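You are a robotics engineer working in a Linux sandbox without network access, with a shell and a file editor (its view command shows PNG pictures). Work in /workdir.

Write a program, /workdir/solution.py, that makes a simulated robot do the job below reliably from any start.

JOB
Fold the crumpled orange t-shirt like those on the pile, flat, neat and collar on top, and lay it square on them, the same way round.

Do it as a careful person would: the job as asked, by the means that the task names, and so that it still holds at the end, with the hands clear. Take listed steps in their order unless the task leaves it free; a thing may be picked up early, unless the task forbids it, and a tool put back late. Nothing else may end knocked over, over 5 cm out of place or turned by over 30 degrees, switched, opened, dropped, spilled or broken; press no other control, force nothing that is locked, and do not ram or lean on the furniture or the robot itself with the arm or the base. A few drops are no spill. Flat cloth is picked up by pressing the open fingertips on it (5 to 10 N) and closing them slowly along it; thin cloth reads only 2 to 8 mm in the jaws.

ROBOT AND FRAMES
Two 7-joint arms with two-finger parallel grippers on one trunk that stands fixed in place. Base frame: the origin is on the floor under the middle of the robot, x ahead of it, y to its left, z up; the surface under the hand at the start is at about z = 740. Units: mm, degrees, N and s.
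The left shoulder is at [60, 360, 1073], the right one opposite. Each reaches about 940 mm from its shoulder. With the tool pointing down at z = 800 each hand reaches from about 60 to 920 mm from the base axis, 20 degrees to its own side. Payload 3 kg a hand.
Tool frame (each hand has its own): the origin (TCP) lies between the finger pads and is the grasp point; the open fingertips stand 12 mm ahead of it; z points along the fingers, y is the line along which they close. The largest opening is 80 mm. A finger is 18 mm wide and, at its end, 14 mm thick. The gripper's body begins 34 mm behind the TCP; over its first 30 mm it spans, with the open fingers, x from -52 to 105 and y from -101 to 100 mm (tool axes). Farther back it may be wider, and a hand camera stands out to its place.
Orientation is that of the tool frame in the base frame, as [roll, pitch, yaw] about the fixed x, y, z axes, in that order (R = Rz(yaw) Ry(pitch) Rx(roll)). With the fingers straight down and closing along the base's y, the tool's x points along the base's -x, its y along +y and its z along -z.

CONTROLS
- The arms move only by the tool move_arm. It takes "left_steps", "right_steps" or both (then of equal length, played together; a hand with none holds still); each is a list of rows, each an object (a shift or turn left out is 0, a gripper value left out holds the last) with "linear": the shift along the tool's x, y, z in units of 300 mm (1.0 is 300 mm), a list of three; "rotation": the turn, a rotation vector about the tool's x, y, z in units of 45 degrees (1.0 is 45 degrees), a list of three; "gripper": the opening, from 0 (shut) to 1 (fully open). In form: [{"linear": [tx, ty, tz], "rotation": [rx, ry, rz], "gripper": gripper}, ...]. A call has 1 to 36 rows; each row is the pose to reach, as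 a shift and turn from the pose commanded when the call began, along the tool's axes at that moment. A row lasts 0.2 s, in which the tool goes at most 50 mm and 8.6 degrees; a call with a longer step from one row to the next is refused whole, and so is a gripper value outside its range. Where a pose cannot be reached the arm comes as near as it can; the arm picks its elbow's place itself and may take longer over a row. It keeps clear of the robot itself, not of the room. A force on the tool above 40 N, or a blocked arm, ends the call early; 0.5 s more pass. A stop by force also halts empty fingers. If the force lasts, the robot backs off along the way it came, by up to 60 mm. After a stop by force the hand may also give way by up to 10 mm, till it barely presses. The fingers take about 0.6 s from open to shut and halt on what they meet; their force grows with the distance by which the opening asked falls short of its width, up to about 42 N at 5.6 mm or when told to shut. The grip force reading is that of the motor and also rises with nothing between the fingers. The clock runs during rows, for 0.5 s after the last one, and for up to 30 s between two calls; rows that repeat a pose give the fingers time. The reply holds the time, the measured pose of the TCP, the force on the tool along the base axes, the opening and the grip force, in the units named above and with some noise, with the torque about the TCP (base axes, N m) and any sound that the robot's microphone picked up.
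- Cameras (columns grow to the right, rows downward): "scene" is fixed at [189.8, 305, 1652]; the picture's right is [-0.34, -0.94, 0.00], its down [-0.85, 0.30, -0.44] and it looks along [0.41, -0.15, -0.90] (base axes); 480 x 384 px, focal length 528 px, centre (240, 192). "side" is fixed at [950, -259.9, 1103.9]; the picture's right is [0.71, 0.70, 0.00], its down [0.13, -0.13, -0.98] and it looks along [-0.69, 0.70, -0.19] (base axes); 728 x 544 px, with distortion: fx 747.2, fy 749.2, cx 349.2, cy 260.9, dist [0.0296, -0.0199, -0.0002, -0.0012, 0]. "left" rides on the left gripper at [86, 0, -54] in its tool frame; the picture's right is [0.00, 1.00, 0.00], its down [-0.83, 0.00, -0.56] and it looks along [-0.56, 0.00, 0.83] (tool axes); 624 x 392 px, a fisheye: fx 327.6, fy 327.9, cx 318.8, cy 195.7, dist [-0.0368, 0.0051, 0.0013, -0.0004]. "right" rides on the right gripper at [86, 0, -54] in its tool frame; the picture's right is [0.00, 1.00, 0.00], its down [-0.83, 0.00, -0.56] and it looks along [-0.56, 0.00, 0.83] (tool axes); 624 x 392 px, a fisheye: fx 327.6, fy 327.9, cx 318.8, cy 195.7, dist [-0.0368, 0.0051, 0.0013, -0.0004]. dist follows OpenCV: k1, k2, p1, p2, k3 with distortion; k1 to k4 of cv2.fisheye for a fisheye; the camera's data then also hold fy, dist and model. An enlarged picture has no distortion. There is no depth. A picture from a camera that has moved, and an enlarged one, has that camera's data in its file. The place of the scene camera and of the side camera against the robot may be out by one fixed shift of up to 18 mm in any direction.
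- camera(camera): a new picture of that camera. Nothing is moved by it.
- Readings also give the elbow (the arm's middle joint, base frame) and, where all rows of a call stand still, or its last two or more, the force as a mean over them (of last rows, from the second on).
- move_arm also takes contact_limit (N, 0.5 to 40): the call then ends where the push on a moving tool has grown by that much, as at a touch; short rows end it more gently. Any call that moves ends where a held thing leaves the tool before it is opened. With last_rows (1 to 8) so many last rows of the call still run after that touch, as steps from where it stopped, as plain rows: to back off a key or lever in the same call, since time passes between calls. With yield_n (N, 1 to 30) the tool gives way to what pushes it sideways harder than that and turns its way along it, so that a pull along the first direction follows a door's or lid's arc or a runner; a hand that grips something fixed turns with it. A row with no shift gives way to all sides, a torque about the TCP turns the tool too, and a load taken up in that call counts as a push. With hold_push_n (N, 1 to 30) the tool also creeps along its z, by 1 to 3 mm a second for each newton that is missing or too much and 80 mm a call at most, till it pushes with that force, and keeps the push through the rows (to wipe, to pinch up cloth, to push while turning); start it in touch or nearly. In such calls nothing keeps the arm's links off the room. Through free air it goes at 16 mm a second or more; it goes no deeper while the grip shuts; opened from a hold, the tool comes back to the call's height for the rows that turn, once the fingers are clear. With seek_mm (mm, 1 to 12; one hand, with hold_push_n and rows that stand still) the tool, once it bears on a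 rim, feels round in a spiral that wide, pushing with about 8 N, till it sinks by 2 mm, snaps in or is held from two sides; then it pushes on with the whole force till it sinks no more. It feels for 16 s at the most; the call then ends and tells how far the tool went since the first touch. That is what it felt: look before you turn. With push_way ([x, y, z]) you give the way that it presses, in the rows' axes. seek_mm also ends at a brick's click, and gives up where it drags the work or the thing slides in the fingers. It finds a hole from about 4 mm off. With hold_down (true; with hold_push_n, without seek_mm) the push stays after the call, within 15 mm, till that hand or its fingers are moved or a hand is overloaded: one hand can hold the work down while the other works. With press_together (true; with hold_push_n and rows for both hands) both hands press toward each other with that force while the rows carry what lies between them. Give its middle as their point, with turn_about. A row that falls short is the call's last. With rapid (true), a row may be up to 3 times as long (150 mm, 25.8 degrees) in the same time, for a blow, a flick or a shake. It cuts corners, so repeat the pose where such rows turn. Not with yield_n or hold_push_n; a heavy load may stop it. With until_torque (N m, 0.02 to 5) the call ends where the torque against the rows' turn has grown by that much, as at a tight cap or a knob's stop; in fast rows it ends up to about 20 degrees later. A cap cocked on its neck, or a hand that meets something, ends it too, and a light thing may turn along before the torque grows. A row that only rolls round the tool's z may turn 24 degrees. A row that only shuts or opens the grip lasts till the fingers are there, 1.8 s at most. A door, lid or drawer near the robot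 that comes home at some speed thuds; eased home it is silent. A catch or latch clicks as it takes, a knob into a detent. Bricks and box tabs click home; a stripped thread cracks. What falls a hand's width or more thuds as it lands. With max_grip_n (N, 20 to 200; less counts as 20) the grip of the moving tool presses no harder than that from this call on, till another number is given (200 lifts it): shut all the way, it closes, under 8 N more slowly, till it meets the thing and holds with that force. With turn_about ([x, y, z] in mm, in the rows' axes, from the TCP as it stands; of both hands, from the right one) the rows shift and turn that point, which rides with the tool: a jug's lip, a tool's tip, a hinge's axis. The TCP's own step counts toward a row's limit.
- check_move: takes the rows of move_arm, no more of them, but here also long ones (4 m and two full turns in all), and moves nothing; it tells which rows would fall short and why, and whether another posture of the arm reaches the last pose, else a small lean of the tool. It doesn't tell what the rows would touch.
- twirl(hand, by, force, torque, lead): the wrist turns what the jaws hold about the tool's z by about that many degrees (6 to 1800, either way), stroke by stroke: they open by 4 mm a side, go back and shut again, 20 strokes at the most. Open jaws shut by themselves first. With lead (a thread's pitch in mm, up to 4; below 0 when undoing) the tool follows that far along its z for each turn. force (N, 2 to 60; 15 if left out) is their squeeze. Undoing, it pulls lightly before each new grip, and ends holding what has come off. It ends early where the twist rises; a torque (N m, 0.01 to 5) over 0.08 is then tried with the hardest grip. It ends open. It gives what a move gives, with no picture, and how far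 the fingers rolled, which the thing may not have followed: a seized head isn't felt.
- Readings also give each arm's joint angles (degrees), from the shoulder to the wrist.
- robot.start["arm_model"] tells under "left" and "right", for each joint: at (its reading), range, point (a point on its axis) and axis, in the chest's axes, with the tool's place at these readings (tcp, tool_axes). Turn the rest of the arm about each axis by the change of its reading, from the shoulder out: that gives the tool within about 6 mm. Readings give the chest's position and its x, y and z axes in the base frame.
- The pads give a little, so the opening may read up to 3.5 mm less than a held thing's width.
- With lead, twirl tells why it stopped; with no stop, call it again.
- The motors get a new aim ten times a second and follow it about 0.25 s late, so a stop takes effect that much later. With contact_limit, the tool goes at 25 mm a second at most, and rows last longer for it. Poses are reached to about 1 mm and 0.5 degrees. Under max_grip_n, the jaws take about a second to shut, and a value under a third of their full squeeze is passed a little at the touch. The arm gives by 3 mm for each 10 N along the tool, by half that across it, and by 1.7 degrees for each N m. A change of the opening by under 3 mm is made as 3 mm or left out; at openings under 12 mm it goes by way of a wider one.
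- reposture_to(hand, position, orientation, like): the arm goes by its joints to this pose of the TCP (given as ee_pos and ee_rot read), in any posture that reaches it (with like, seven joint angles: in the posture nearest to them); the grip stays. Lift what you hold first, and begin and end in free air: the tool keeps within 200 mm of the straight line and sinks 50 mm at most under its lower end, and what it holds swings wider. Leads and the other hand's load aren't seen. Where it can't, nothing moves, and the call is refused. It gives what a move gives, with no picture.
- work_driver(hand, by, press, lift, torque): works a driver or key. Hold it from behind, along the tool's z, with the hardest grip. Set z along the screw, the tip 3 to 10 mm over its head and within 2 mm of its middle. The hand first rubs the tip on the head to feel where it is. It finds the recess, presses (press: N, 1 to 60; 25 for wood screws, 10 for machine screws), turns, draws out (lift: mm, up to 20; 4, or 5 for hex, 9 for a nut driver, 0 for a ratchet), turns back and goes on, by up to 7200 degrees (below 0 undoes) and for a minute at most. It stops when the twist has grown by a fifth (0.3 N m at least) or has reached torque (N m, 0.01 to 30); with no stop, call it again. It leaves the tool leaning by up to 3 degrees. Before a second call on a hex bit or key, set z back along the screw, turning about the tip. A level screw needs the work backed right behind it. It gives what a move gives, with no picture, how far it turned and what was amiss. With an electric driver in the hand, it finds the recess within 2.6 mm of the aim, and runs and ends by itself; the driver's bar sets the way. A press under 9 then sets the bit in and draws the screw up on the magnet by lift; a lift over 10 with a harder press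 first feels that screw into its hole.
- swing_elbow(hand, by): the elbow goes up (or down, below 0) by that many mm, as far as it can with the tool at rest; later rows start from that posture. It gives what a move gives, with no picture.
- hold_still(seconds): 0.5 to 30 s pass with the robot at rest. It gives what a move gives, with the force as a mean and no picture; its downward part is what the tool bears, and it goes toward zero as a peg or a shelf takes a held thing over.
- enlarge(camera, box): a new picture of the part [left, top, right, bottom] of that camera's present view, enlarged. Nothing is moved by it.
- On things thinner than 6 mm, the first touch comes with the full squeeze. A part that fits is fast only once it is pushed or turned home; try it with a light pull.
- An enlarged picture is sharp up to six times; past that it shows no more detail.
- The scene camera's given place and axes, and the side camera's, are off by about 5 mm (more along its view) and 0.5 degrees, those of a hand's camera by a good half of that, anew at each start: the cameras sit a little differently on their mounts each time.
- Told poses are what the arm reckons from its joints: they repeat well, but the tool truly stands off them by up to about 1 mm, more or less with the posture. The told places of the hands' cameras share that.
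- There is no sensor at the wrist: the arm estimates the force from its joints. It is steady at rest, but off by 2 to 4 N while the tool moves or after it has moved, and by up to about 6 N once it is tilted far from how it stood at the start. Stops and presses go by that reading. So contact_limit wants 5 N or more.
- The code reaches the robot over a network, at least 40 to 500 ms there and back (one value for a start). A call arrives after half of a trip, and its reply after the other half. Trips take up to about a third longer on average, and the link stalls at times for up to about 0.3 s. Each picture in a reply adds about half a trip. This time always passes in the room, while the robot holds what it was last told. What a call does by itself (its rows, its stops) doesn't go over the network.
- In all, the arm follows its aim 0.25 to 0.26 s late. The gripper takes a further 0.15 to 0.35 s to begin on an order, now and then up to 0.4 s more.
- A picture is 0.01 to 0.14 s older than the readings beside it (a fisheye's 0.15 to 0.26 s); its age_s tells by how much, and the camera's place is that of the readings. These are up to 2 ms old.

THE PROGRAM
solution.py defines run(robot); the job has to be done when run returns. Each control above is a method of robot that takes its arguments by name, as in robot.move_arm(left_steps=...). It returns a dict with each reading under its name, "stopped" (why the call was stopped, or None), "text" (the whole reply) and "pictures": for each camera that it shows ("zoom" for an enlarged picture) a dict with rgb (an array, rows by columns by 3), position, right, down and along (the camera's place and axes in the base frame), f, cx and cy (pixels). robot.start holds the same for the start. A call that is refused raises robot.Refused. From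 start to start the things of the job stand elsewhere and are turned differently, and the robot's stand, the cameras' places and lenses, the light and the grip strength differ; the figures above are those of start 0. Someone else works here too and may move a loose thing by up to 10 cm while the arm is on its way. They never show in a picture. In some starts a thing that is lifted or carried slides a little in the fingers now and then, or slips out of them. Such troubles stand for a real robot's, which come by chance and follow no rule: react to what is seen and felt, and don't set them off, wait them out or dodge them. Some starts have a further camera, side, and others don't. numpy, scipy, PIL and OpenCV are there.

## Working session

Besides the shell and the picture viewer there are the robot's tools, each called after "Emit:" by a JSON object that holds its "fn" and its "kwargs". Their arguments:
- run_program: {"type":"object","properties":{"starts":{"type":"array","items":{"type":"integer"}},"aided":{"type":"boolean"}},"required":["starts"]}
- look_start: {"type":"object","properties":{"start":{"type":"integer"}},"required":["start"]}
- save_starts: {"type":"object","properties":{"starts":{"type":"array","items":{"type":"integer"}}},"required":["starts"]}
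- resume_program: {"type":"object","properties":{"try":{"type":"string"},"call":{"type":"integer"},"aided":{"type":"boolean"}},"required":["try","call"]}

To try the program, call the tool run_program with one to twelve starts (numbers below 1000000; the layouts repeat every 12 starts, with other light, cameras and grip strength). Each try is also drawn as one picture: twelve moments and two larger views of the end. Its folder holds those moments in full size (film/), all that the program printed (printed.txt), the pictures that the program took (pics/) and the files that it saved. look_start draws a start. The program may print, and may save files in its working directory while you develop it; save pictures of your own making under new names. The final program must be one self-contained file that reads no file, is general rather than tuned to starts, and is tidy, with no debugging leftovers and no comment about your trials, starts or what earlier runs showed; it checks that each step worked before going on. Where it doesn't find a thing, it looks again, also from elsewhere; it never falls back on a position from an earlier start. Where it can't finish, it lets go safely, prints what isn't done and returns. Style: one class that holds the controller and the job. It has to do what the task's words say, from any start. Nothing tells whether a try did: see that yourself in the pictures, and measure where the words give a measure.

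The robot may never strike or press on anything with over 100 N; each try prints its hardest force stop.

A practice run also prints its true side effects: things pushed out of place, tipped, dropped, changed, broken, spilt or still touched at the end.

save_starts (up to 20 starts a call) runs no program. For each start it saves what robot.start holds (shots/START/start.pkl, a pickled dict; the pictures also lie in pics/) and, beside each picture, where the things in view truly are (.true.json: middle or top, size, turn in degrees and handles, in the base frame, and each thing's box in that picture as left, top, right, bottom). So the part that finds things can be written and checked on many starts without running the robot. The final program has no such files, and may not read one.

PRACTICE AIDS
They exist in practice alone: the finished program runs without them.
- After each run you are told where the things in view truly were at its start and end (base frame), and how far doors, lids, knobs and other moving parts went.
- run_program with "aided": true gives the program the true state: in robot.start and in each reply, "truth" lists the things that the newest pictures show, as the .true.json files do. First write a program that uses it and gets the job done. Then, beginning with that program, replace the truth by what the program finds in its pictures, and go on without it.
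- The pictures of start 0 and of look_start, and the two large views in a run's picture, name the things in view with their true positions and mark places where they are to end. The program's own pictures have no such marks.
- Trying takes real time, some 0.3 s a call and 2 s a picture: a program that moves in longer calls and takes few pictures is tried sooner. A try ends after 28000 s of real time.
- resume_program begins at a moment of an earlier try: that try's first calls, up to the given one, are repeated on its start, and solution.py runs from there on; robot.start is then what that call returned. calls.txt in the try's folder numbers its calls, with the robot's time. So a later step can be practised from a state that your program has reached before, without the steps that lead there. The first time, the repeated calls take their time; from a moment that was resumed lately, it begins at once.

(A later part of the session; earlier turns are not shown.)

View /workdir/tmp/c.png

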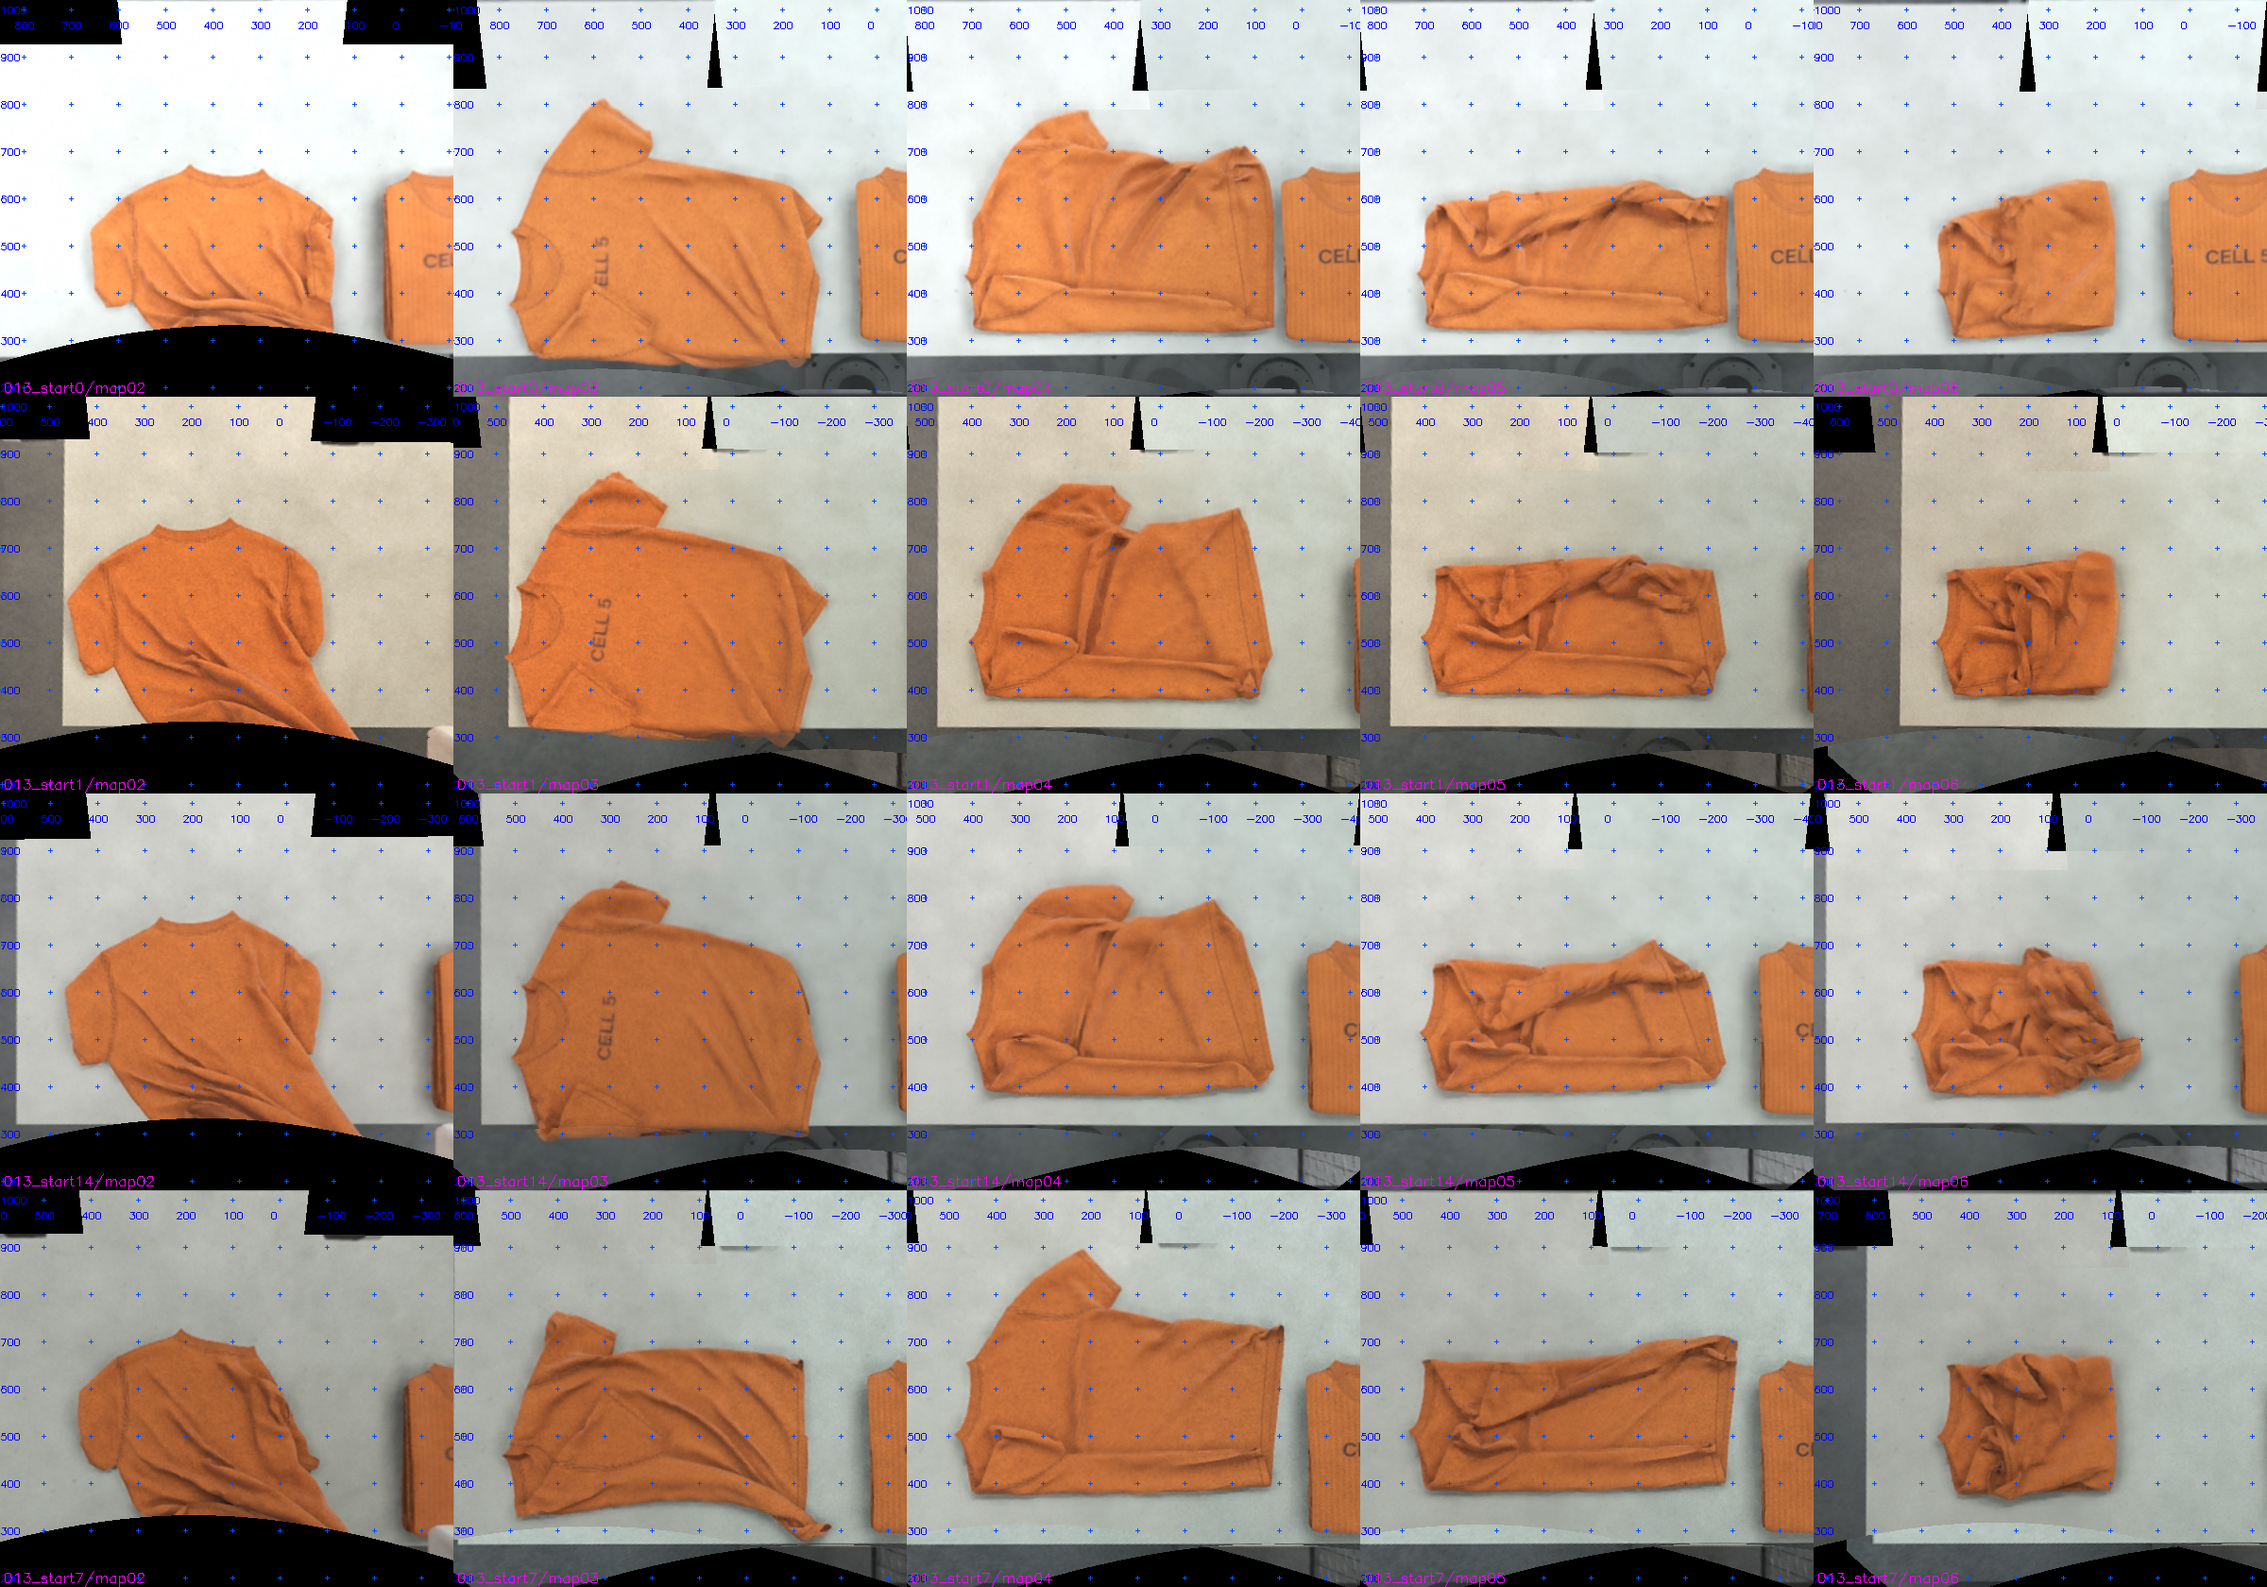

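```bash
cd /workdir && cat main.py
```

```text
"""Fold a crumpled orange t-shirt and lay it on the pile of folded ones."""
import cv2
import numpy as np
from scipy.spatial.transform import Rotation

HANDS = ("left", "right")

# The robot (mm, degrees).
SHOULDER = {"left": np.array([60.0, 360.0, 1073.0]), "right": np.array([60.0, -360.0, 1073.0])}
TOOL_LENGTH, WRIST_OFFSET = 207.6, 88.0
WRIST_RANGE = (270.0, 708.0)
YAW_RANGE = {"left": np.array([-200.0, 110.0]), "right": np.array([-110.0, 200.0])}
FINGERTIP = 12.0
FINGERS_DOWN = Rotation.from_matrix(np.diag([-1.0, 1.0, -1.0]))
TABLE_Z = 740.0

# The map of the table.
CELL = 2.0
MAP_X, MAP_Y = np.meshgrid(np.arange(1200.0, 150.0, -CELL), np.arange(1050.0, -1050.0, -CELL), indexing="ij")

# The shirt.
HALF_WIDTH, LENGTH, SLEEVE_SPAN = 243.0, 660.0, 350.0
PINCH, WIDE_PINCH = 40.0, 62.0
PILE_HEIGHT = 39.0
PIVOT = (65.0, 50.0)


class Setback(Exception):
    """A step did not work."""


def unit(degrees):
    return np.array([np.cos(np.radians(degrees)), np.sin(np.radians(degrees))])


def heading(vector):
    return np.degrees(np.arctan2(vector[1], vector[0]))


def nearest_turn(angle, to, period=360.0):
    return to + (angle - to + period / 2) % period - period / 2


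def place(xy, height, yaw, lean=(0.0, 0.0)):
    """A hand pose: fingertips `height` over the table at xy, turned by yaw, leaning by degrees along x and y."""
    return np.array([xy[0], xy[1], TABLE_Z + FINGERTIP + height, yaw, lean[0], lean[1]], float)


def raised(pose, up):
    return pose + [0, 0, up, 0, 0, 0]


def cells(points):
    points = np.asarray(points, float)
    return np.round(np.stack([MAP_Y[0, 0] - points[..., 1], MAP_X[0, 0] - points[..., 0]], -1) / CELL).astype(np.int32)


def sample(grid, points):
    at = cells(points)
    return grid[np.clip(at[..., 1], 0, grid.shape[0] - 1), np.clip(at[..., 0], 0, grid.shape[1] - 1)]


def points_of(mask):
    return np.stack([MAP_X[mask], MAP_Y[mask]], -1)


def outline_of(mask):
    contours = cv2.findContours(mask.astype(np.uint8), cv2.RETR_EXTERNAL, cv2.CHAIN_APPROX_NONE)[0]
    column, row = max(contours, key=cv2.contourArea)[:, 0].T
    return np.stack([MAP_X[row, column], MAP_Y[row, column]], -1)


def disc(radius):
    size = 2 * int(round(radius / CELL)) + 1
    return cv2.getStructuringElement(cv2.MORPH_ELLIPSE, (size, size))


def blobs(mask, least_area=8000.0):
    """The connected parts of a mask with their holes filled, largest first."""
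    mask = cv2.morphologyEx(mask.astype(np.uint8), cv2.MORPH_OPEN, disc(2))
    contours = cv2.findContours(mask, cv2.RETR_EXTERNAL, cv2.CHAIN_APPROX_NONE)[0]
    return [cv2.drawContours(np.zeros_like(mask), [c], 0, 1, -1) > 0
            for c in sorted(contours, key=cv2.contourArea, reverse=True) if cv2.contourArea(c) * CELL ** 2 > least_area]


class Frame:
    """Coordinates on the table: s along a heading (hem to collar), w to the left of it."""

    def __init__(self, origin, angle):
        self.origin, self.angle = np.asarray(origin, float), angle
        self.axes = np.array([unit(angle), unit(angle + 90)])

    def at(self, s, w):
        return self.origin + np.stack(np.broadcast_arrays(s, w), -1) @ self.axes

    def of(self, points):
        return ((np.asarray(points) - self.origin) @ self.axes.T).T


class ShirtFolder:
    def __init__(self, robot):
        self.robot = robot
        self.state = robot.start
        self.aim = {hand: self.measured(hand, 0.0) for hand in HANDS}
        self.holding = set()

    def note(self, *what):
        pass

    # ---------------------------------------------------------------- motion

    def measured(self, hand, yaw_near):
        turn = Rotation.from_euler("xyz", self.state[hand + "_ee_rot"], degrees=True)
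        fingers = turn.apply([0, 0, 1])
        lean = np.degrees(np.arccos(np.clip(-fingers[2], -1, 1))) * unit(heading(fingers))
        yaw = (self.attitude(0.0, lean).inv() * turn).as_rotvec(degrees=True)[2]
        return np.array([*self.state[hand + "_ee_pos"], nearest_turn(-yaw, yaw_near), *lean])

    @staticmethod
    def attitude(yaw, lean):
        tilt = Rotation.from_rotvec([lean[1], -lean[0], 0.0], degrees=True)
        return tilt * Rotation.from_euler("z", yaw, degrees=True) * FINGERS_DOWN

    @staticmethod
    def reaching(hand, pose):
        """The pose with the least extra lean that brings the wrist into its range, and by how much it still misses."""
        offset = pose[:3] - SHOULDER[hand]
        extra = np.arange(-50.0, 90.0, 0.25)
        leans = pose[4:] + extra[:, None] * unit(heading(offset))
        size = np.radians(np.linalg.norm(leans, axis=1))
        fingers = np.column_stack([np.radians(leans) * np.sinc(size / np.pi)[:, None], -np.cos(size)])
        flange = offset - TOOL_LENGTH * fingers
        along = np.sum(flange * fingers, axis=1)
        wrist = np.hypot(along, np.sqrt(np.maximum(np.sum(flange ** 2, axis=1) - along ** 2, 0)) - WRIST_OFFSET)
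        miss = np.abs(wrist - np.clip(wrist, *WRIST_RANGE))
        best = np.argmin(miss + 0.2 * np.abs(extra))
        yaw = np.clip(pose[3], *(heading(offset) + YAW_RANGE[hand]))
        return np.array([*pose[:3], yaw, *leans[best]]), miss[best]

    def farthest_x(self, hand, y, height):
        return next((x for x in np.arange(1000.0, 400.0, -10.0) if self.reaching(hand, place((x, y), height, 0))[1] < 0.5), 400.0)

    def move(self, ways, speed=48.0, ease=1, opening=None, **options):
        """Take the hands through their lists of poses, in step with each other."""
        ways = {hand: np.vstack([self.aim[hand], way]) for hand, way in ways.items()}
        legs = len(next(iter(ways.values()))) - 1

        def along(hand, times):
            way = ways[hand]
            poses = np.column_stack([np.interp(times, np.arange(legs + 1), column) for column in way.T])
            return np.array([self.reaching(hand, pose)[0] for pose in poses])

        fine = np.linspace(0, legs, 16 * legs + 1)
        cost = np.full(len(fine) - 1, 1e-3)
        for hand in ways:
            step = np.diff(along(hand, fine), axis=0)
            cost = np.maximum.reduce([cost, np.linalg.norm(step[:, :3], axis=1) / speed, np.linalg.norm(step[:, 3:], axis=1) / 7.5])
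        total = np.concatenate([[0], np.cumsum(cost)])
        if ease > 1:
            marks = np.linspace(0, total[-1], int(np.ceil(total[-1])) + 1)
            marks = np.convolve(np.pad(marks, ease - 1, mode="edge"), np.ones(ease) / ease, "valid")[1:]
        else:
            marks = np.concatenate([np.linspace(a, b, int(np.ceil(b - a)) + 1)[1:] for a, b in zip(total[:-1:16], total[16::16])])
        return self.play({hand: along(hand, np.interp(marks, total, fine)) for hand in ways}, opening, **options)

    def play(self, rows, opening=None, **options):
        rows = {hand: np.vstack([self.aim[hand], poses]) for hand, poses in rows.items()}
        steps = [np.diff(poses, axis=0) for poses in rows.values()]
        parts = np.max([np.maximum(np.linalg.norm(d[:, :3], axis=1) / 49.5, np.linalg.norm(d[:, 3:], axis=1) / 8.2) for d in steps], axis=0)
        times = np.concatenate([i + np.arange(1, n + 1) / n for i, n in enumerate(np.floor(parts).astype(int) + 1)])
        rows = {hand: np.column_stack([np.interp(times, np.arange(len(poses)), c) for c in poses.T]) for hand, poses in rows.items()}
        for first in range(0, len(times), 36):
            steps = {hand + "_steps": [self.row(hand, pose, opening) for pose in poses[first:first + 36]] for hand, poses in rows.items()}
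            self.state = self.robot.move_arm(**steps, **options)
            short = False
            for hand, poses in rows.items():
                goal = poses[first:first + 36][-1]
                here = self.measured(hand, (goal[3] + self.aim[hand][3]) / 2)
                miss = np.linalg.norm(here[:3] - goal[:3])
                self.aim[hand] = here if miss > 7 or self.state["stopped"] or hand + " hand out of reach" in self.state["text"] else goal
                short |= miss > 15
            self.note("move")
            for hand in self.holding:
                if self.state[hand + "_opening"] < 0.8:
                    raise Setback("the shirt slipped from the %s hand" % hand)
            if short or self.state["stopped"]:
                return False
        return True

    def row(self, hand, pose, opening):
        start = self.aim[hand]
        back = self.attitude(start[3], start[4:]).inv()
        row = {"linear": (back.apply(pose[:3] - start[:3]) / 300).tolist(),
               "rotation": ((back * self.attitude(pose[3], pose[4:])).as_rotvec(degrees=True) / 45).tolist()}
        if opening is not None:
            row["gripper"] = opening / 80
        return row

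    def shifted(self, hand, xy=(0.0, 0.0), up=0.0):
        return self.aim[hand] + [xy[0], xy[1], up, 0, 0, 0]

    def carry(self, ways, speed=48.0, ease=1):
        if not self.move(ways, speed, ease):
            raise Setback("an arm could not follow its way")

    def travel(self, poses, opening):
        """Take empty hands through free air to their poses, and leave their elbows upright."""
        self.move({hand: [pose] for hand, pose in poses.items()}, opening=opening)
        for hand, pose in poses.items():
            pose = self.reaching(hand, pose)[0]
            if abs(self.state[hand + "_joint angles"][2]) < 25 and np.linalg.norm(self.aim[hand] - pose) < 10:
                continue
            side, azimuth = (1 if hand == "right" else -1), heading(pose[:3] - SHOULDER[hand])
            try:
                self.state = self.robot.reposture_to(hand=hand, position=pose[:3].tolist(),
                                                     orientation=self.attitude(pose[3], pose[4:]).as_euler("xyz", degrees=True).tolist(),
                                                     like=[side * azimuth, 20, 0, 100, 0, 60, side * (azimuth - pose[3])])
            except self.robot.Refused as no:
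                self.note("refused", str(no))
                continue
            self.aim[hand] = self.measured(hand, pose[3])
            self.note("move")

    def levelled(self, hand, pose):
        """The pose turned as little as it takes to bring both fingertips to one height."""
        lean = self.reaching(hand, pose)[0][4:]
        turn = next(turn for turn in sorted(range(-90, 91), key=abs) if abs(lean @ unit(pose[3] + turn + 90)) < 2.5)
        return pose + [0, 0, 0, turn, 0, 0]

    def pinch(self, grips, opening=PINCH, thickness=14.0):
        """Press the open fingertips on the cloth at these poses and close them."""
        grips = {hand: self.levelled(hand, pose) for hand, pose in grips.items()}
        self.travel({hand: raised(pose, 110) for hand, pose in grips.items()}, opening)
        self.carry({hand: [raised(pose, thickness)] for hand, pose in grips.items()}, 30)
        free = set(grips)
        while free:
            self.move({hand: [raised(grips[hand], 0.6)] for hand in free}, speed=2.5, contact_limit=9)
            stop = self.state["stopped"] or ""
            free = {hand for hand in free if stop and hand not in stop}
        pressed = {hand: [self.shifted(hand, up=max(self.state[hand + "_ee_pos"][2] - 2.5, grips[hand][2] + 0.4) - self.aim[hand][2])] for hand in grips}
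        self.play(pressed, opening / 2)
        for _ in range(3):
            if self.play({hand: [self.aim[hand]] for hand in grips}, 0.0):
                break
        self.holding |= set(grips)
        for hand in grips:
            if self.state[hand + "_opening"] < 1.0:
                raise Setback("the %s hand caught no cloth" % hand)

    def stretch(self, most):
        """Draw the left hand away from the right one till the cloth between them is taut."""
        away = unit(heading(self.aim["left"] - self.aim["right"]))
        self.move({"left": [self.shifted("left", most * away)]}, speed=5, contact_limit=5)
        span = np.linalg.norm((self.aim["left"] - self.aim["right"])[:3])
        self.note("stretched", span)
        return span - 10

    def let_go(self, hands, sweep=(0.0, 0.0), opening=40.0):
        self.holding -= set(hands)
        sweep = np.asarray(sweep, float)
        self.play({hand: [self.aim[hand]] for hand in hands}, opening)
        self.move({hand: [self.shifted(hand, sweep), self.shifted(hand, 1.3 * sweep, 80)] for hand in hands}, speed=25)

    # ---------------------------------------------------------------- seeing

    @staticmethod
    def laid_flat(picture, height):
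        rays = np.dstack([MAP_X, MAP_Y, np.full_like(MAP_X, TABLE_Z + height)]).astype(np.float32) - np.float32(picture["position"])
        x, y, z = (rays @ np.float32(picture[axis]) for axis in ("right", "down", "along"))
        radius = np.hypot(x, y) + 1e-6
        angle = np.arctan2(radius, z)
        scale = angle * np.polyval(np.float32([*picture["dist"][::-1], 1]), angle ** 2) / radius
        column = np.float32(picture["f"] * scale * x + picture["cx"] - 0.5)
        row = np.float32(picture["fy"] * scale * y + picture["cy"] - 0.5)
        rows, columns = picture["rgb"].shape[:2]
        seen = (column > 1) & (column < columns - 2) & (row > 1) & (row < rows - 2) & (angle < 1.05)
        # The open fingers hide the sides of the picture's lower part.
        seen &= (y < 0.27 * z) | ((np.abs(x) < 0.32 * z) & (y < 0.55 * z))
        return cv2.remap(picture["rgb"], column, row, cv2.INTER_LINEAR).astype(np.float32), seen * (rays[..., 2] ** 2 / np.sum(rays ** 2, axis=2)) ** 6

    def look(self, spots, height=4.0):
        """Look down with the hands' cameras at their spots (x, y); the result is a colour map of the table."""
        self.travel({hand: place((x - 60, y), 540, 0, (-15, 0)) for hand, (x, y) in spots.items()}, 80)
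        self.pictures = [self.robot.camera(camera=hand)["pictures"][hand] for hand in spots]
        return self.merged(height)

    def merged(self, height):
        views = [self.laid_flat(picture, height) for picture in self.pictures]
        weight = sum(good for _, good in views)
        return sum(colour * good[..., None] for colour, good in views) / np.maximum(weight, 1e-9)[..., None]

    @staticmethod
    def orange(colour):
        return (colour[..., 0] - colour[..., 1]) / (colour.sum(axis=2) + 20) > 0.11

    def survey(self):
        y = np.mean([self.aim[hand][1] for hand in HANDS])
        colour = self.look({"left": (510, y + 150), "right": (510, y - 350)}, 0.0)
        self.find_table(colour)
        self.find_pile()

    def find_table(self, colour):
        cloth = np.any(blobs(self.orange(colour), 40000), axis=0).astype(np.uint8)
        grey = cv2.blur(colour.min(axis=2), (3, 3))
        bright = np.percentile(grey[(cv2.dilate(cloth, disc(60)) > cv2.dilate(cloth, disc(30)))], 60)
        top = (grey > 0.66 * bright) | (cv2.dilate(cloth, disc(12)) > 0)
        top = blobs(cv2.morphologyEx(top.astype(np.uint8), cv2.MORPH_OPEN, disc(10)))[0]
        self.near_edge = np.median(np.where(top, MAP_X, np.inf).min(axis=0)[top.any(axis=0)])
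< truncated lines 310-348 >
...()):
            found.append(outline[np.argmax(score)])
            score[np.linalg.norm(outline - found[-1], axis=1) < 200] = -np.inf
        return found

    @staticmethod
    def inward(mask, tip, radius=50):
        cloth = points_of(mask)
        return heading(cloth[np.linalg.norm(cloth - tip, axis=1) < radius].mean(axis=0) - tip)

    @staticmethod
    def edge(mask, frame, s, side):
        """For each s, the outermost w of the cloth on that side (+1 or -1)."""
        w = side * np.arange(450.0, -450.0, -1.0)
        inside = sample(mask, frame.at(np.asarray(s, float)[:, None], w[None, :]))
        return np.where(inside.any(axis=1), w[inside.argmax(axis=1)], np.nan)

    @staticmethod
    def end(mask, frame, w, side):
        """For each w, the outermost s of the cloth at that end (+1 or -1)."""
        s = side * np.arange(900.0, -900.0, -1.0)
        inside = sample(mask, frame.at(s[None, :], np.asarray(w, float)[:, None]))
        return np.where(inside.any(axis=1), s[inside.argmax(axis=1)], np.nan)

    @staticmethod
    def straight(s, w):
        s, w = s[np.isfinite(w)], w[np.isfinite(w)]
        if len(s) < 5:
            raise Setback("an edge of the shirt is missing")
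        i, j = np.triu_indices(len(s), len(s) // 3)
        slope = np.median((w[j] - w[i]) / (s[j] - s[i]))
        return slope, np.median(w - slope * s)

    def body_frame(self, mask):
        """The frame of a shirt that lies crosswise, from its far side and its hem."""
        frame = Frame(self.work, 90.0)
        for _ in range(2):
            frame = Frame(frame.at(np.nanmedian(self.end(mask, frame, np.arange(-200, -60, 10), -1)), 0), frame.angle)
            s = np.arange(30.0, 350.0, 10.0)
            slope, offset = self.straight(s, self.edge(mask, frame, s, -1))
            frame = Frame(frame.at(0, offset + HALF_WIDTH), frame.angle + np.degrees(np.arctan(slope)))
        self.note("body", frame.origin, frame.angle)
        return frame

    def far_grips(self, mask, frame):
        """Where to take the far side, as (s, w): the hem's corner and the top of the sleeve."""
        w_hem = np.nanmedian(self.edge(mask, frame, [25, 35, 45], -1)) + PINCH / 2 + 9
        s_hem = np.nanmax(self.end(mask, frame, w_hem + np.array([-15, 0, 20]), -1)) + 24
        w_tip = np.nanmin(self.edge(mask, frame, np.arange(420, 600, 10), -1))
        w_sleeve = max(-272.0, w_tip + PINCH / 2 + 12)
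        s_sleeve = np.nanmin(self.end(mask, frame, w_sleeve + np.array([-PINCH / 2 - 4, 0]), 1)) - 16
        self.note("grips", s_hem, w_hem, s_sleeve, w_sleeve, w_tip)
        return {"right": (s_hem, w_hem), "left": (s_sleeve, w_sleeve)}

    def packet_frame(self, mask):
        """The frame, length and width of the folded shirt, from the middle of its right end."""
        frame, size = self.rectangle(mask, 90.0)
        for _ in range(2):
            s = np.arange(40 - size[0] / 2, size[0] / 2 - 80, 10.0)
            near, far = (self.straight(s, self.edge(mask, frame, s, side)) for side in (1, -1))
            frame = Frame(frame.at(0, (near[1] + far[1]) / 2), frame.angle + np.degrees((near[0] + far[0]) / 2))
        w = np.arange(-100.0, 101.0, 10.0)
        first, last = np.nanmedian(self.end(mask, frame, w, -1)), np.nanmax(self.end(mask, frame, w, 1))
        self.note("packet", frame.at(first, 0), frame.angle, last - first, near[1] - far[1], np.degrees(near[0] - far[0]))
        return Frame(frame.at(first, 0), frame.angle), last - first, near[1] - far[1]

    # ---------------------------------------------------------------- the job

    def choose_workplace(self):
        """Where the middle of the hem is to lie: beside the pile, on the table and in reach of both hands."""
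        pile_side = self.pile.origin[1] + self.pile_size[1] / 2
        y = np.clip(-170.0, pile_side + 45, self.left_edge - LENGTH - 20)
        x_most = min(60 + np.sqrt(775 ** 2 - (y + 25 + 360) ** 2) - 215, 60 + np.sqrt(790 ** 2 - (y + 42 - 360) ** 2) - 100)
        self.work = np.array([max(self.near_edge + 150, min(x_most, 530.0)), y])
        self.note("work", self.work)

    def shake_out(self, mask):
        """Lift the shirt by its two most pointed ends and draw it out on the table; the right hand keeps its hold."""
        right, left = sorted(self.tips(mask)[:2], key=lambda tip: tip[1])
        yaw = {"left": -90, "right": 90}
        grips = {}
        for hand, tip in (("left", left), ("right", right)):
            inward = self.inward(mask, tip)
            grips[hand] = place(tip + 30 * unit(inward), 0, nearest_turn(inward, yaw[hand], 180.0))
        self.pinch(grips, 56, 30)
        y = np.clip(200.0, self.work[1] + 290, self.left_edge - 260)
        far = self.farthest_x("right", y - 225, 700) - 20

        def way(span, *stations):
            return {hand: [place((x, y + side * span / 2), height, yaw[hand]) for x, height in stations] for hand, side in (("left", 1), ("right", -1))}
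        lift = way(446, (far - 220, 560), (far - 200, 700))
        self.carry({hand: [self.shifted(hand, up=100), *lift[hand]] for hand in HANDS}, ease=5)
        self.note("snap")
        self.shake()
        self.note("snap")
        self.carry(way(446, (far, 690)), ease=3)
        self.carry(way(446, (far - 30, 635), (far - 230, 530), (310, 310)), ease=3)
        self.let_go(["left"])
        self.carry({"right": [self.shifted("right", (0, -70), -50)]})
        return Frame((750 - LENGTH, y), 0.0)

    def shake(self):
        rows = {hand + "_steps": [self.row(hand, self.shifted(hand, (x, 0), up), None) for x, up in 3 * ((-110, -30), (0, 0))] for hand in HANDS}
        self.state = self.robot.move_arm(**rows, rapid=True)
        self.note("move")

    def turn_crosswise(self, frame):
        """Take the shoulder on the held side as well, and lay the shirt along the table's edge."""
        mask = self.shirt_in(self.look({"left": frame.at(LENGTH - 120, -20)}))
        inner = points_of(cv2.erode(mask.astype(np.uint8), disc(28)) > 0)
        inner = inner[np.linalg.norm(inner - SHOULDER["left"][:2], axis=1) < 815]
        spot = inner[np.argmax(inner @ unit(frame.angle - 42))]
        self.note("shoulder", spot)
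        self.pinch({"left": place(spot, 0, frame.angle)}, 50)
        yaw = {"left": 90, "right": 90}
        span = self.hang({"right": 215.0, "left": 215.0}, 470.0, yaw, 130)
        held = {"right": 215.0, "left": np.interp(span, [500, 580], [260, 170])}
        self.lay_down(held, span, yaw, min(self.work[0], 520.0))
        self.let_go(HANDS, (-10, 0))

    def hanging(self, held, span, yaw):
        ys = {"right": self.work[1] + 25, "left": self.work[1] + 25 + np.sqrt(span ** 2 - (held["left"] - held["right"]) ** 2)}
        heights = {hand: held[hand] + SLEEVE_SPAN + 50 for hand in HANDS}
        xs = {hand: self.farthest_x(hand, ys[hand], heights[hand]) - 15 for hand in HANDS}
        return {hand: place((min(xs[hand], xs["right"] + 60), ys[hand]), heights[hand], yaw[hand]) for hand in HANDS}

    def hang(self, held, span, yaw, slack):
        """Lift the shirt by its side, held at these distances from its middle line; the result is the taut span."""
        high = self.hanging(held, span, yaw)
        x = high["right"][0] - 80
        high = {hand: np.array([x, *high[hand][1:]]) for hand in HANDS}
        self.carry({hand: [self.shifted(hand, up=60), raised((self.aim[hand] + high[hand]) / 2, 150), high[hand]] for hand in HANDS}, ease=6)
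        return self.stretch(slack)

    def lay_down(self, held, span, yaw, middle):
        """Draw the hanging shirt over the table toward the robot till its middle line lies at that x."""
        high = self.hanging(held, span, yaw)
        self.carry({hand: [high[hand]] for hand in HANDS}, 30, ease=2)
        self.note("snap")
        ways = {}
        for hand in HANDS:
            far, y = high[hand][:2]
            home, drop = middle - held[hand], held[hand] + HALF_WIDTH
            low = np.interp(np.hypot(home - SHOULDER[hand][0], y - SHOULDER[hand][1]), [200, 290], [85, 35])
            stations = [(far - 15, drop + 105), (far - 100, drop - 5), (home + 0.66 * drop, 0.78 * drop), (home + 0.31 * drop, 0.44 * drop),
                        (home + 0.16 * drop, 0.22 * drop), (home + 0.3 * low + 20, low), (home + 0.3 * low - 3, low)]
            ways[hand] = [place((x, y), height, yaw[hand]) for x, height in stations]
        self.carry(ways, ease=3)
        self.note("snap")

    def fold_over(self, crease, way, lengths, height, sweep):
        """Carry the held edge over the crease points, along the unit vector `way`, and let go."""
        ways = {}
        for hand, length in lengths.items():
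            yaw = self.aim[hand][3]
            ways[hand] = [place(crease[hand][:2] + way * length * along, height + length * up, yaw, crease[hand][4:])
                          for along, up in ((-0.75, 0.45), (-0.4, 0.72), (0, 0.82), (0.45, 0.68), (0.8, 0.35), (1, 0))]
        self.carry(ways, 28, ease=2)
        self.note("snap")
        self.let_go(HANDS, sweep * way)

    def side_grips(self, mask):
        frame = self.body_frame(mask)
        grips = self.far_grips(mask, frame)
        self.pinch({hand: place(frame.at(*grips[hand]), 0, frame.angle + turn) for hand, turn in (("left", -180), ("right", 0))})
        return frame, grips

    def fold_near_side(self):
        frame, grips = self.side_grips(self.look_at_work())
        yaw = {"left": -90, "right": 90}
        held = {"right": HALF_WIDTH - PINCH - 9, "left": -grips["left"][1] - PINCH / 2}
        span = self.hang(held, np.linalg.norm(np.subtract(grips["left"], grips["right"])) - 10, yaw, 70)
        self.lay_down(held, span, yaw, self.work[0])
        crease = {hand: place((self.work[0] - 140, self.aim[hand][1]), 0, 0) for hand in HANDS}
        self.fold_over(crease, unit(0), {hand: held[hand] - 140 - 8 for hand in HANDS}, 16, 45)

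    def fold_far_side(self):
        mask = self.look_at_work()
        frame, grips = self.side_grips(mask)
        s = np.arange(40.0, 580.0, 10.0)
        near = self.straight(s, self.edge(mask, frame, s, 1))
        self.note("near fold", np.polyval(near, [0, 600]))
        line = {hand: np.polyval(near, grips[hand][0]) - 280 for hand in HANDS}
        self.fold_over({hand: place(frame.at(grips[hand][0], line[hand]), 0, 0) for hand in HANDS}, unit(frame.angle + 90 + np.degrees(near[0])),
                       {hand: line[hand] - grips[hand][1] - PINCH / 2 - 8 for hand in HANDS}, 16, 45)

    @staticmethod
    def abreast(frame, hand, s, w, height):
        """The pose of a hand at the packet's end; the near hand leans away from the far one."""
        if hand == "left":
            return place(frame.at(s, -w), height, frame.angle - 270)
        return place(frame.at(s, w), height, frame.angle - 90, -15 * frame.axes[1])

    def fold_in_half(self):
        mask = self.look_at_work(8.0)
        frame, length, width = self.packet_frame(mask)
        w = width / 2 - 40
        hem = {hand: np.nanmax(self.end(mask, frame, side * w + np.array([-8, 0, 8]), -1)) for hand, side in (("left", -1), ("right", 1))}
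        self.pinch({hand: self.abreast(frame, hand, hem[hand] + 12 + WIDE_PINCH / 2, w, 0) for hand in HANDS}, WIDE_PINCH, 22)
        crease = length - 358
        lengths = {hand: crease - hem[hand] - 12 - WIDE_PINCH - 10 for hand in HANDS}
        draw = next(draw for draw in range(0, 400, 5)
                    if np.linalg.norm(frame.at(crease + lengths["right"] + 70 - draw, w) - SHOULDER["right"][:2]) < 835)
        draw = max(draw, WIDE_PINCH / 2 + 10)
        self.note("draw", draw)
        self.carry({hand: [self.shifted(hand, up=50), self.abreast(frame, hand, hem[hand] + 12 + WIDE_PINCH + 10 - draw, w, 55)] for hand in HANDS}, 25, ease=2)
        self.fold_over({hand: self.abreast(frame, hand, crease - draw, w, 0) for hand in HANDS}, frame.axes[0], lengths, 28, 60)

    def landing(self):
        """The place nearest to the pile's at which the left hand can still lay the packet down."""
        def frame_at(turn, back):
            pivot = self.pile.at(*PIVOT) + back * unit(self.pile.angle + 0.8 * turn + 38)
            return Frame(Frame(pivot, self.pile.angle + turn).at(-PIVOT[0], -PIVOT[1]), self.pile.angle + turn)
        for turn, back in sorted(((turn, back) for turn in range(0, 61, 3) for back in range(0, 301, 10)), key=lambda pair: 4 * pair[0] + pair[1]):
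            frame = frame_at(turn, back)
            if all(np.linalg.norm(frame.at(s, 112) - SHOULDER["left"][:2]) < reach for s, reach in ((185, 925), (-150, 872))):
                self.note("landing", turn, back, frame.origin)
                return [frame_at(turn * min(1.0, 1.5 * share), back * share) for share in np.linspace(1, 0, 7)]
        raise Setback("the pile is out of reach")

    def lay_on_pile(self):
        mask = self.look_at_work(12.0)
        frame, length, width = self.packet_frame(mask)
        frames = self.landing()
        w = width / 2 - 30
        self.pinch({hand: self.abreast(frame, hand, np.nanmedian(self.end(mask, frame, [side * w], -1)) + 12, w, 0)
                    for hand, side in (("left", -1), ("right", 1))}, WIDE_PINCH, 38)
        hang = length - 25

        def over(frame, hand, s, height):
            return self.abreast(Frame(frame.origin, frame.angle + 180), hand, -s, w + 2, PILE_HEIGHT + height)
        self.carry({hand: [self.abreast(frame, hand, 40, w, 70), self.abreast(frame, hand, 110, w + 2, 250), self.abreast(frame, hand, 80, w + 2, hang + 70),
                           over(frames[0], hand, 185, hang + 35)] for hand in HANDS}, 35, ease=4)
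        self.note("snap")
        home = -178 + 25
        self.carry({hand: [over(frames[0], hand, s, height) for s, height in ((175, hang), (home + 0.62 * hang, 0.72 * hang), (home + 0.24 * hang, 0.38 * hang), (home + 25, 55), (home + 3, 25))]
                    for hand in HANDS}, 30, ease=2)
        self.note("snap")
        if np.linalg.norm(frames[0].origin - frames[-1].origin) > 1:
            self.let_go(["left"], -25 * frames[0].axes[0])
            self.travel({"left": place((450, 100), 400, 0)}, 80)
            self.note("snap")
            self.carry({"right": [over(frame, "right", home + 3, 25) for frame in frames[1:]]}, 15, ease=2)
        self.let_go(sorted(self.holding), -30 * self.pile.axes[0])
        self.travel({"left": place((450, 300), 400, 0)}, 80)
        colour = self.look({"right": self.pile.origin + [90, 0]}, 50.0)
        self.note("map", colour, blobs(self.orange(colour))[0])

    def run(self):
        try:
            self.survey()
            self.choose_workplace()
            frame = self.shake_out(self.shirt_in(self.merged(6.0)))
            self.turn_crosswise(frame)
            self.fold_near_side()
            self.fold_far_side()
            self.fold_in_half()
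            self.lay_on_pile()
        except Setback as trouble:
            print("Not done:", trouble)


def run(robot):
    ShirtFolder(robot).run()
```

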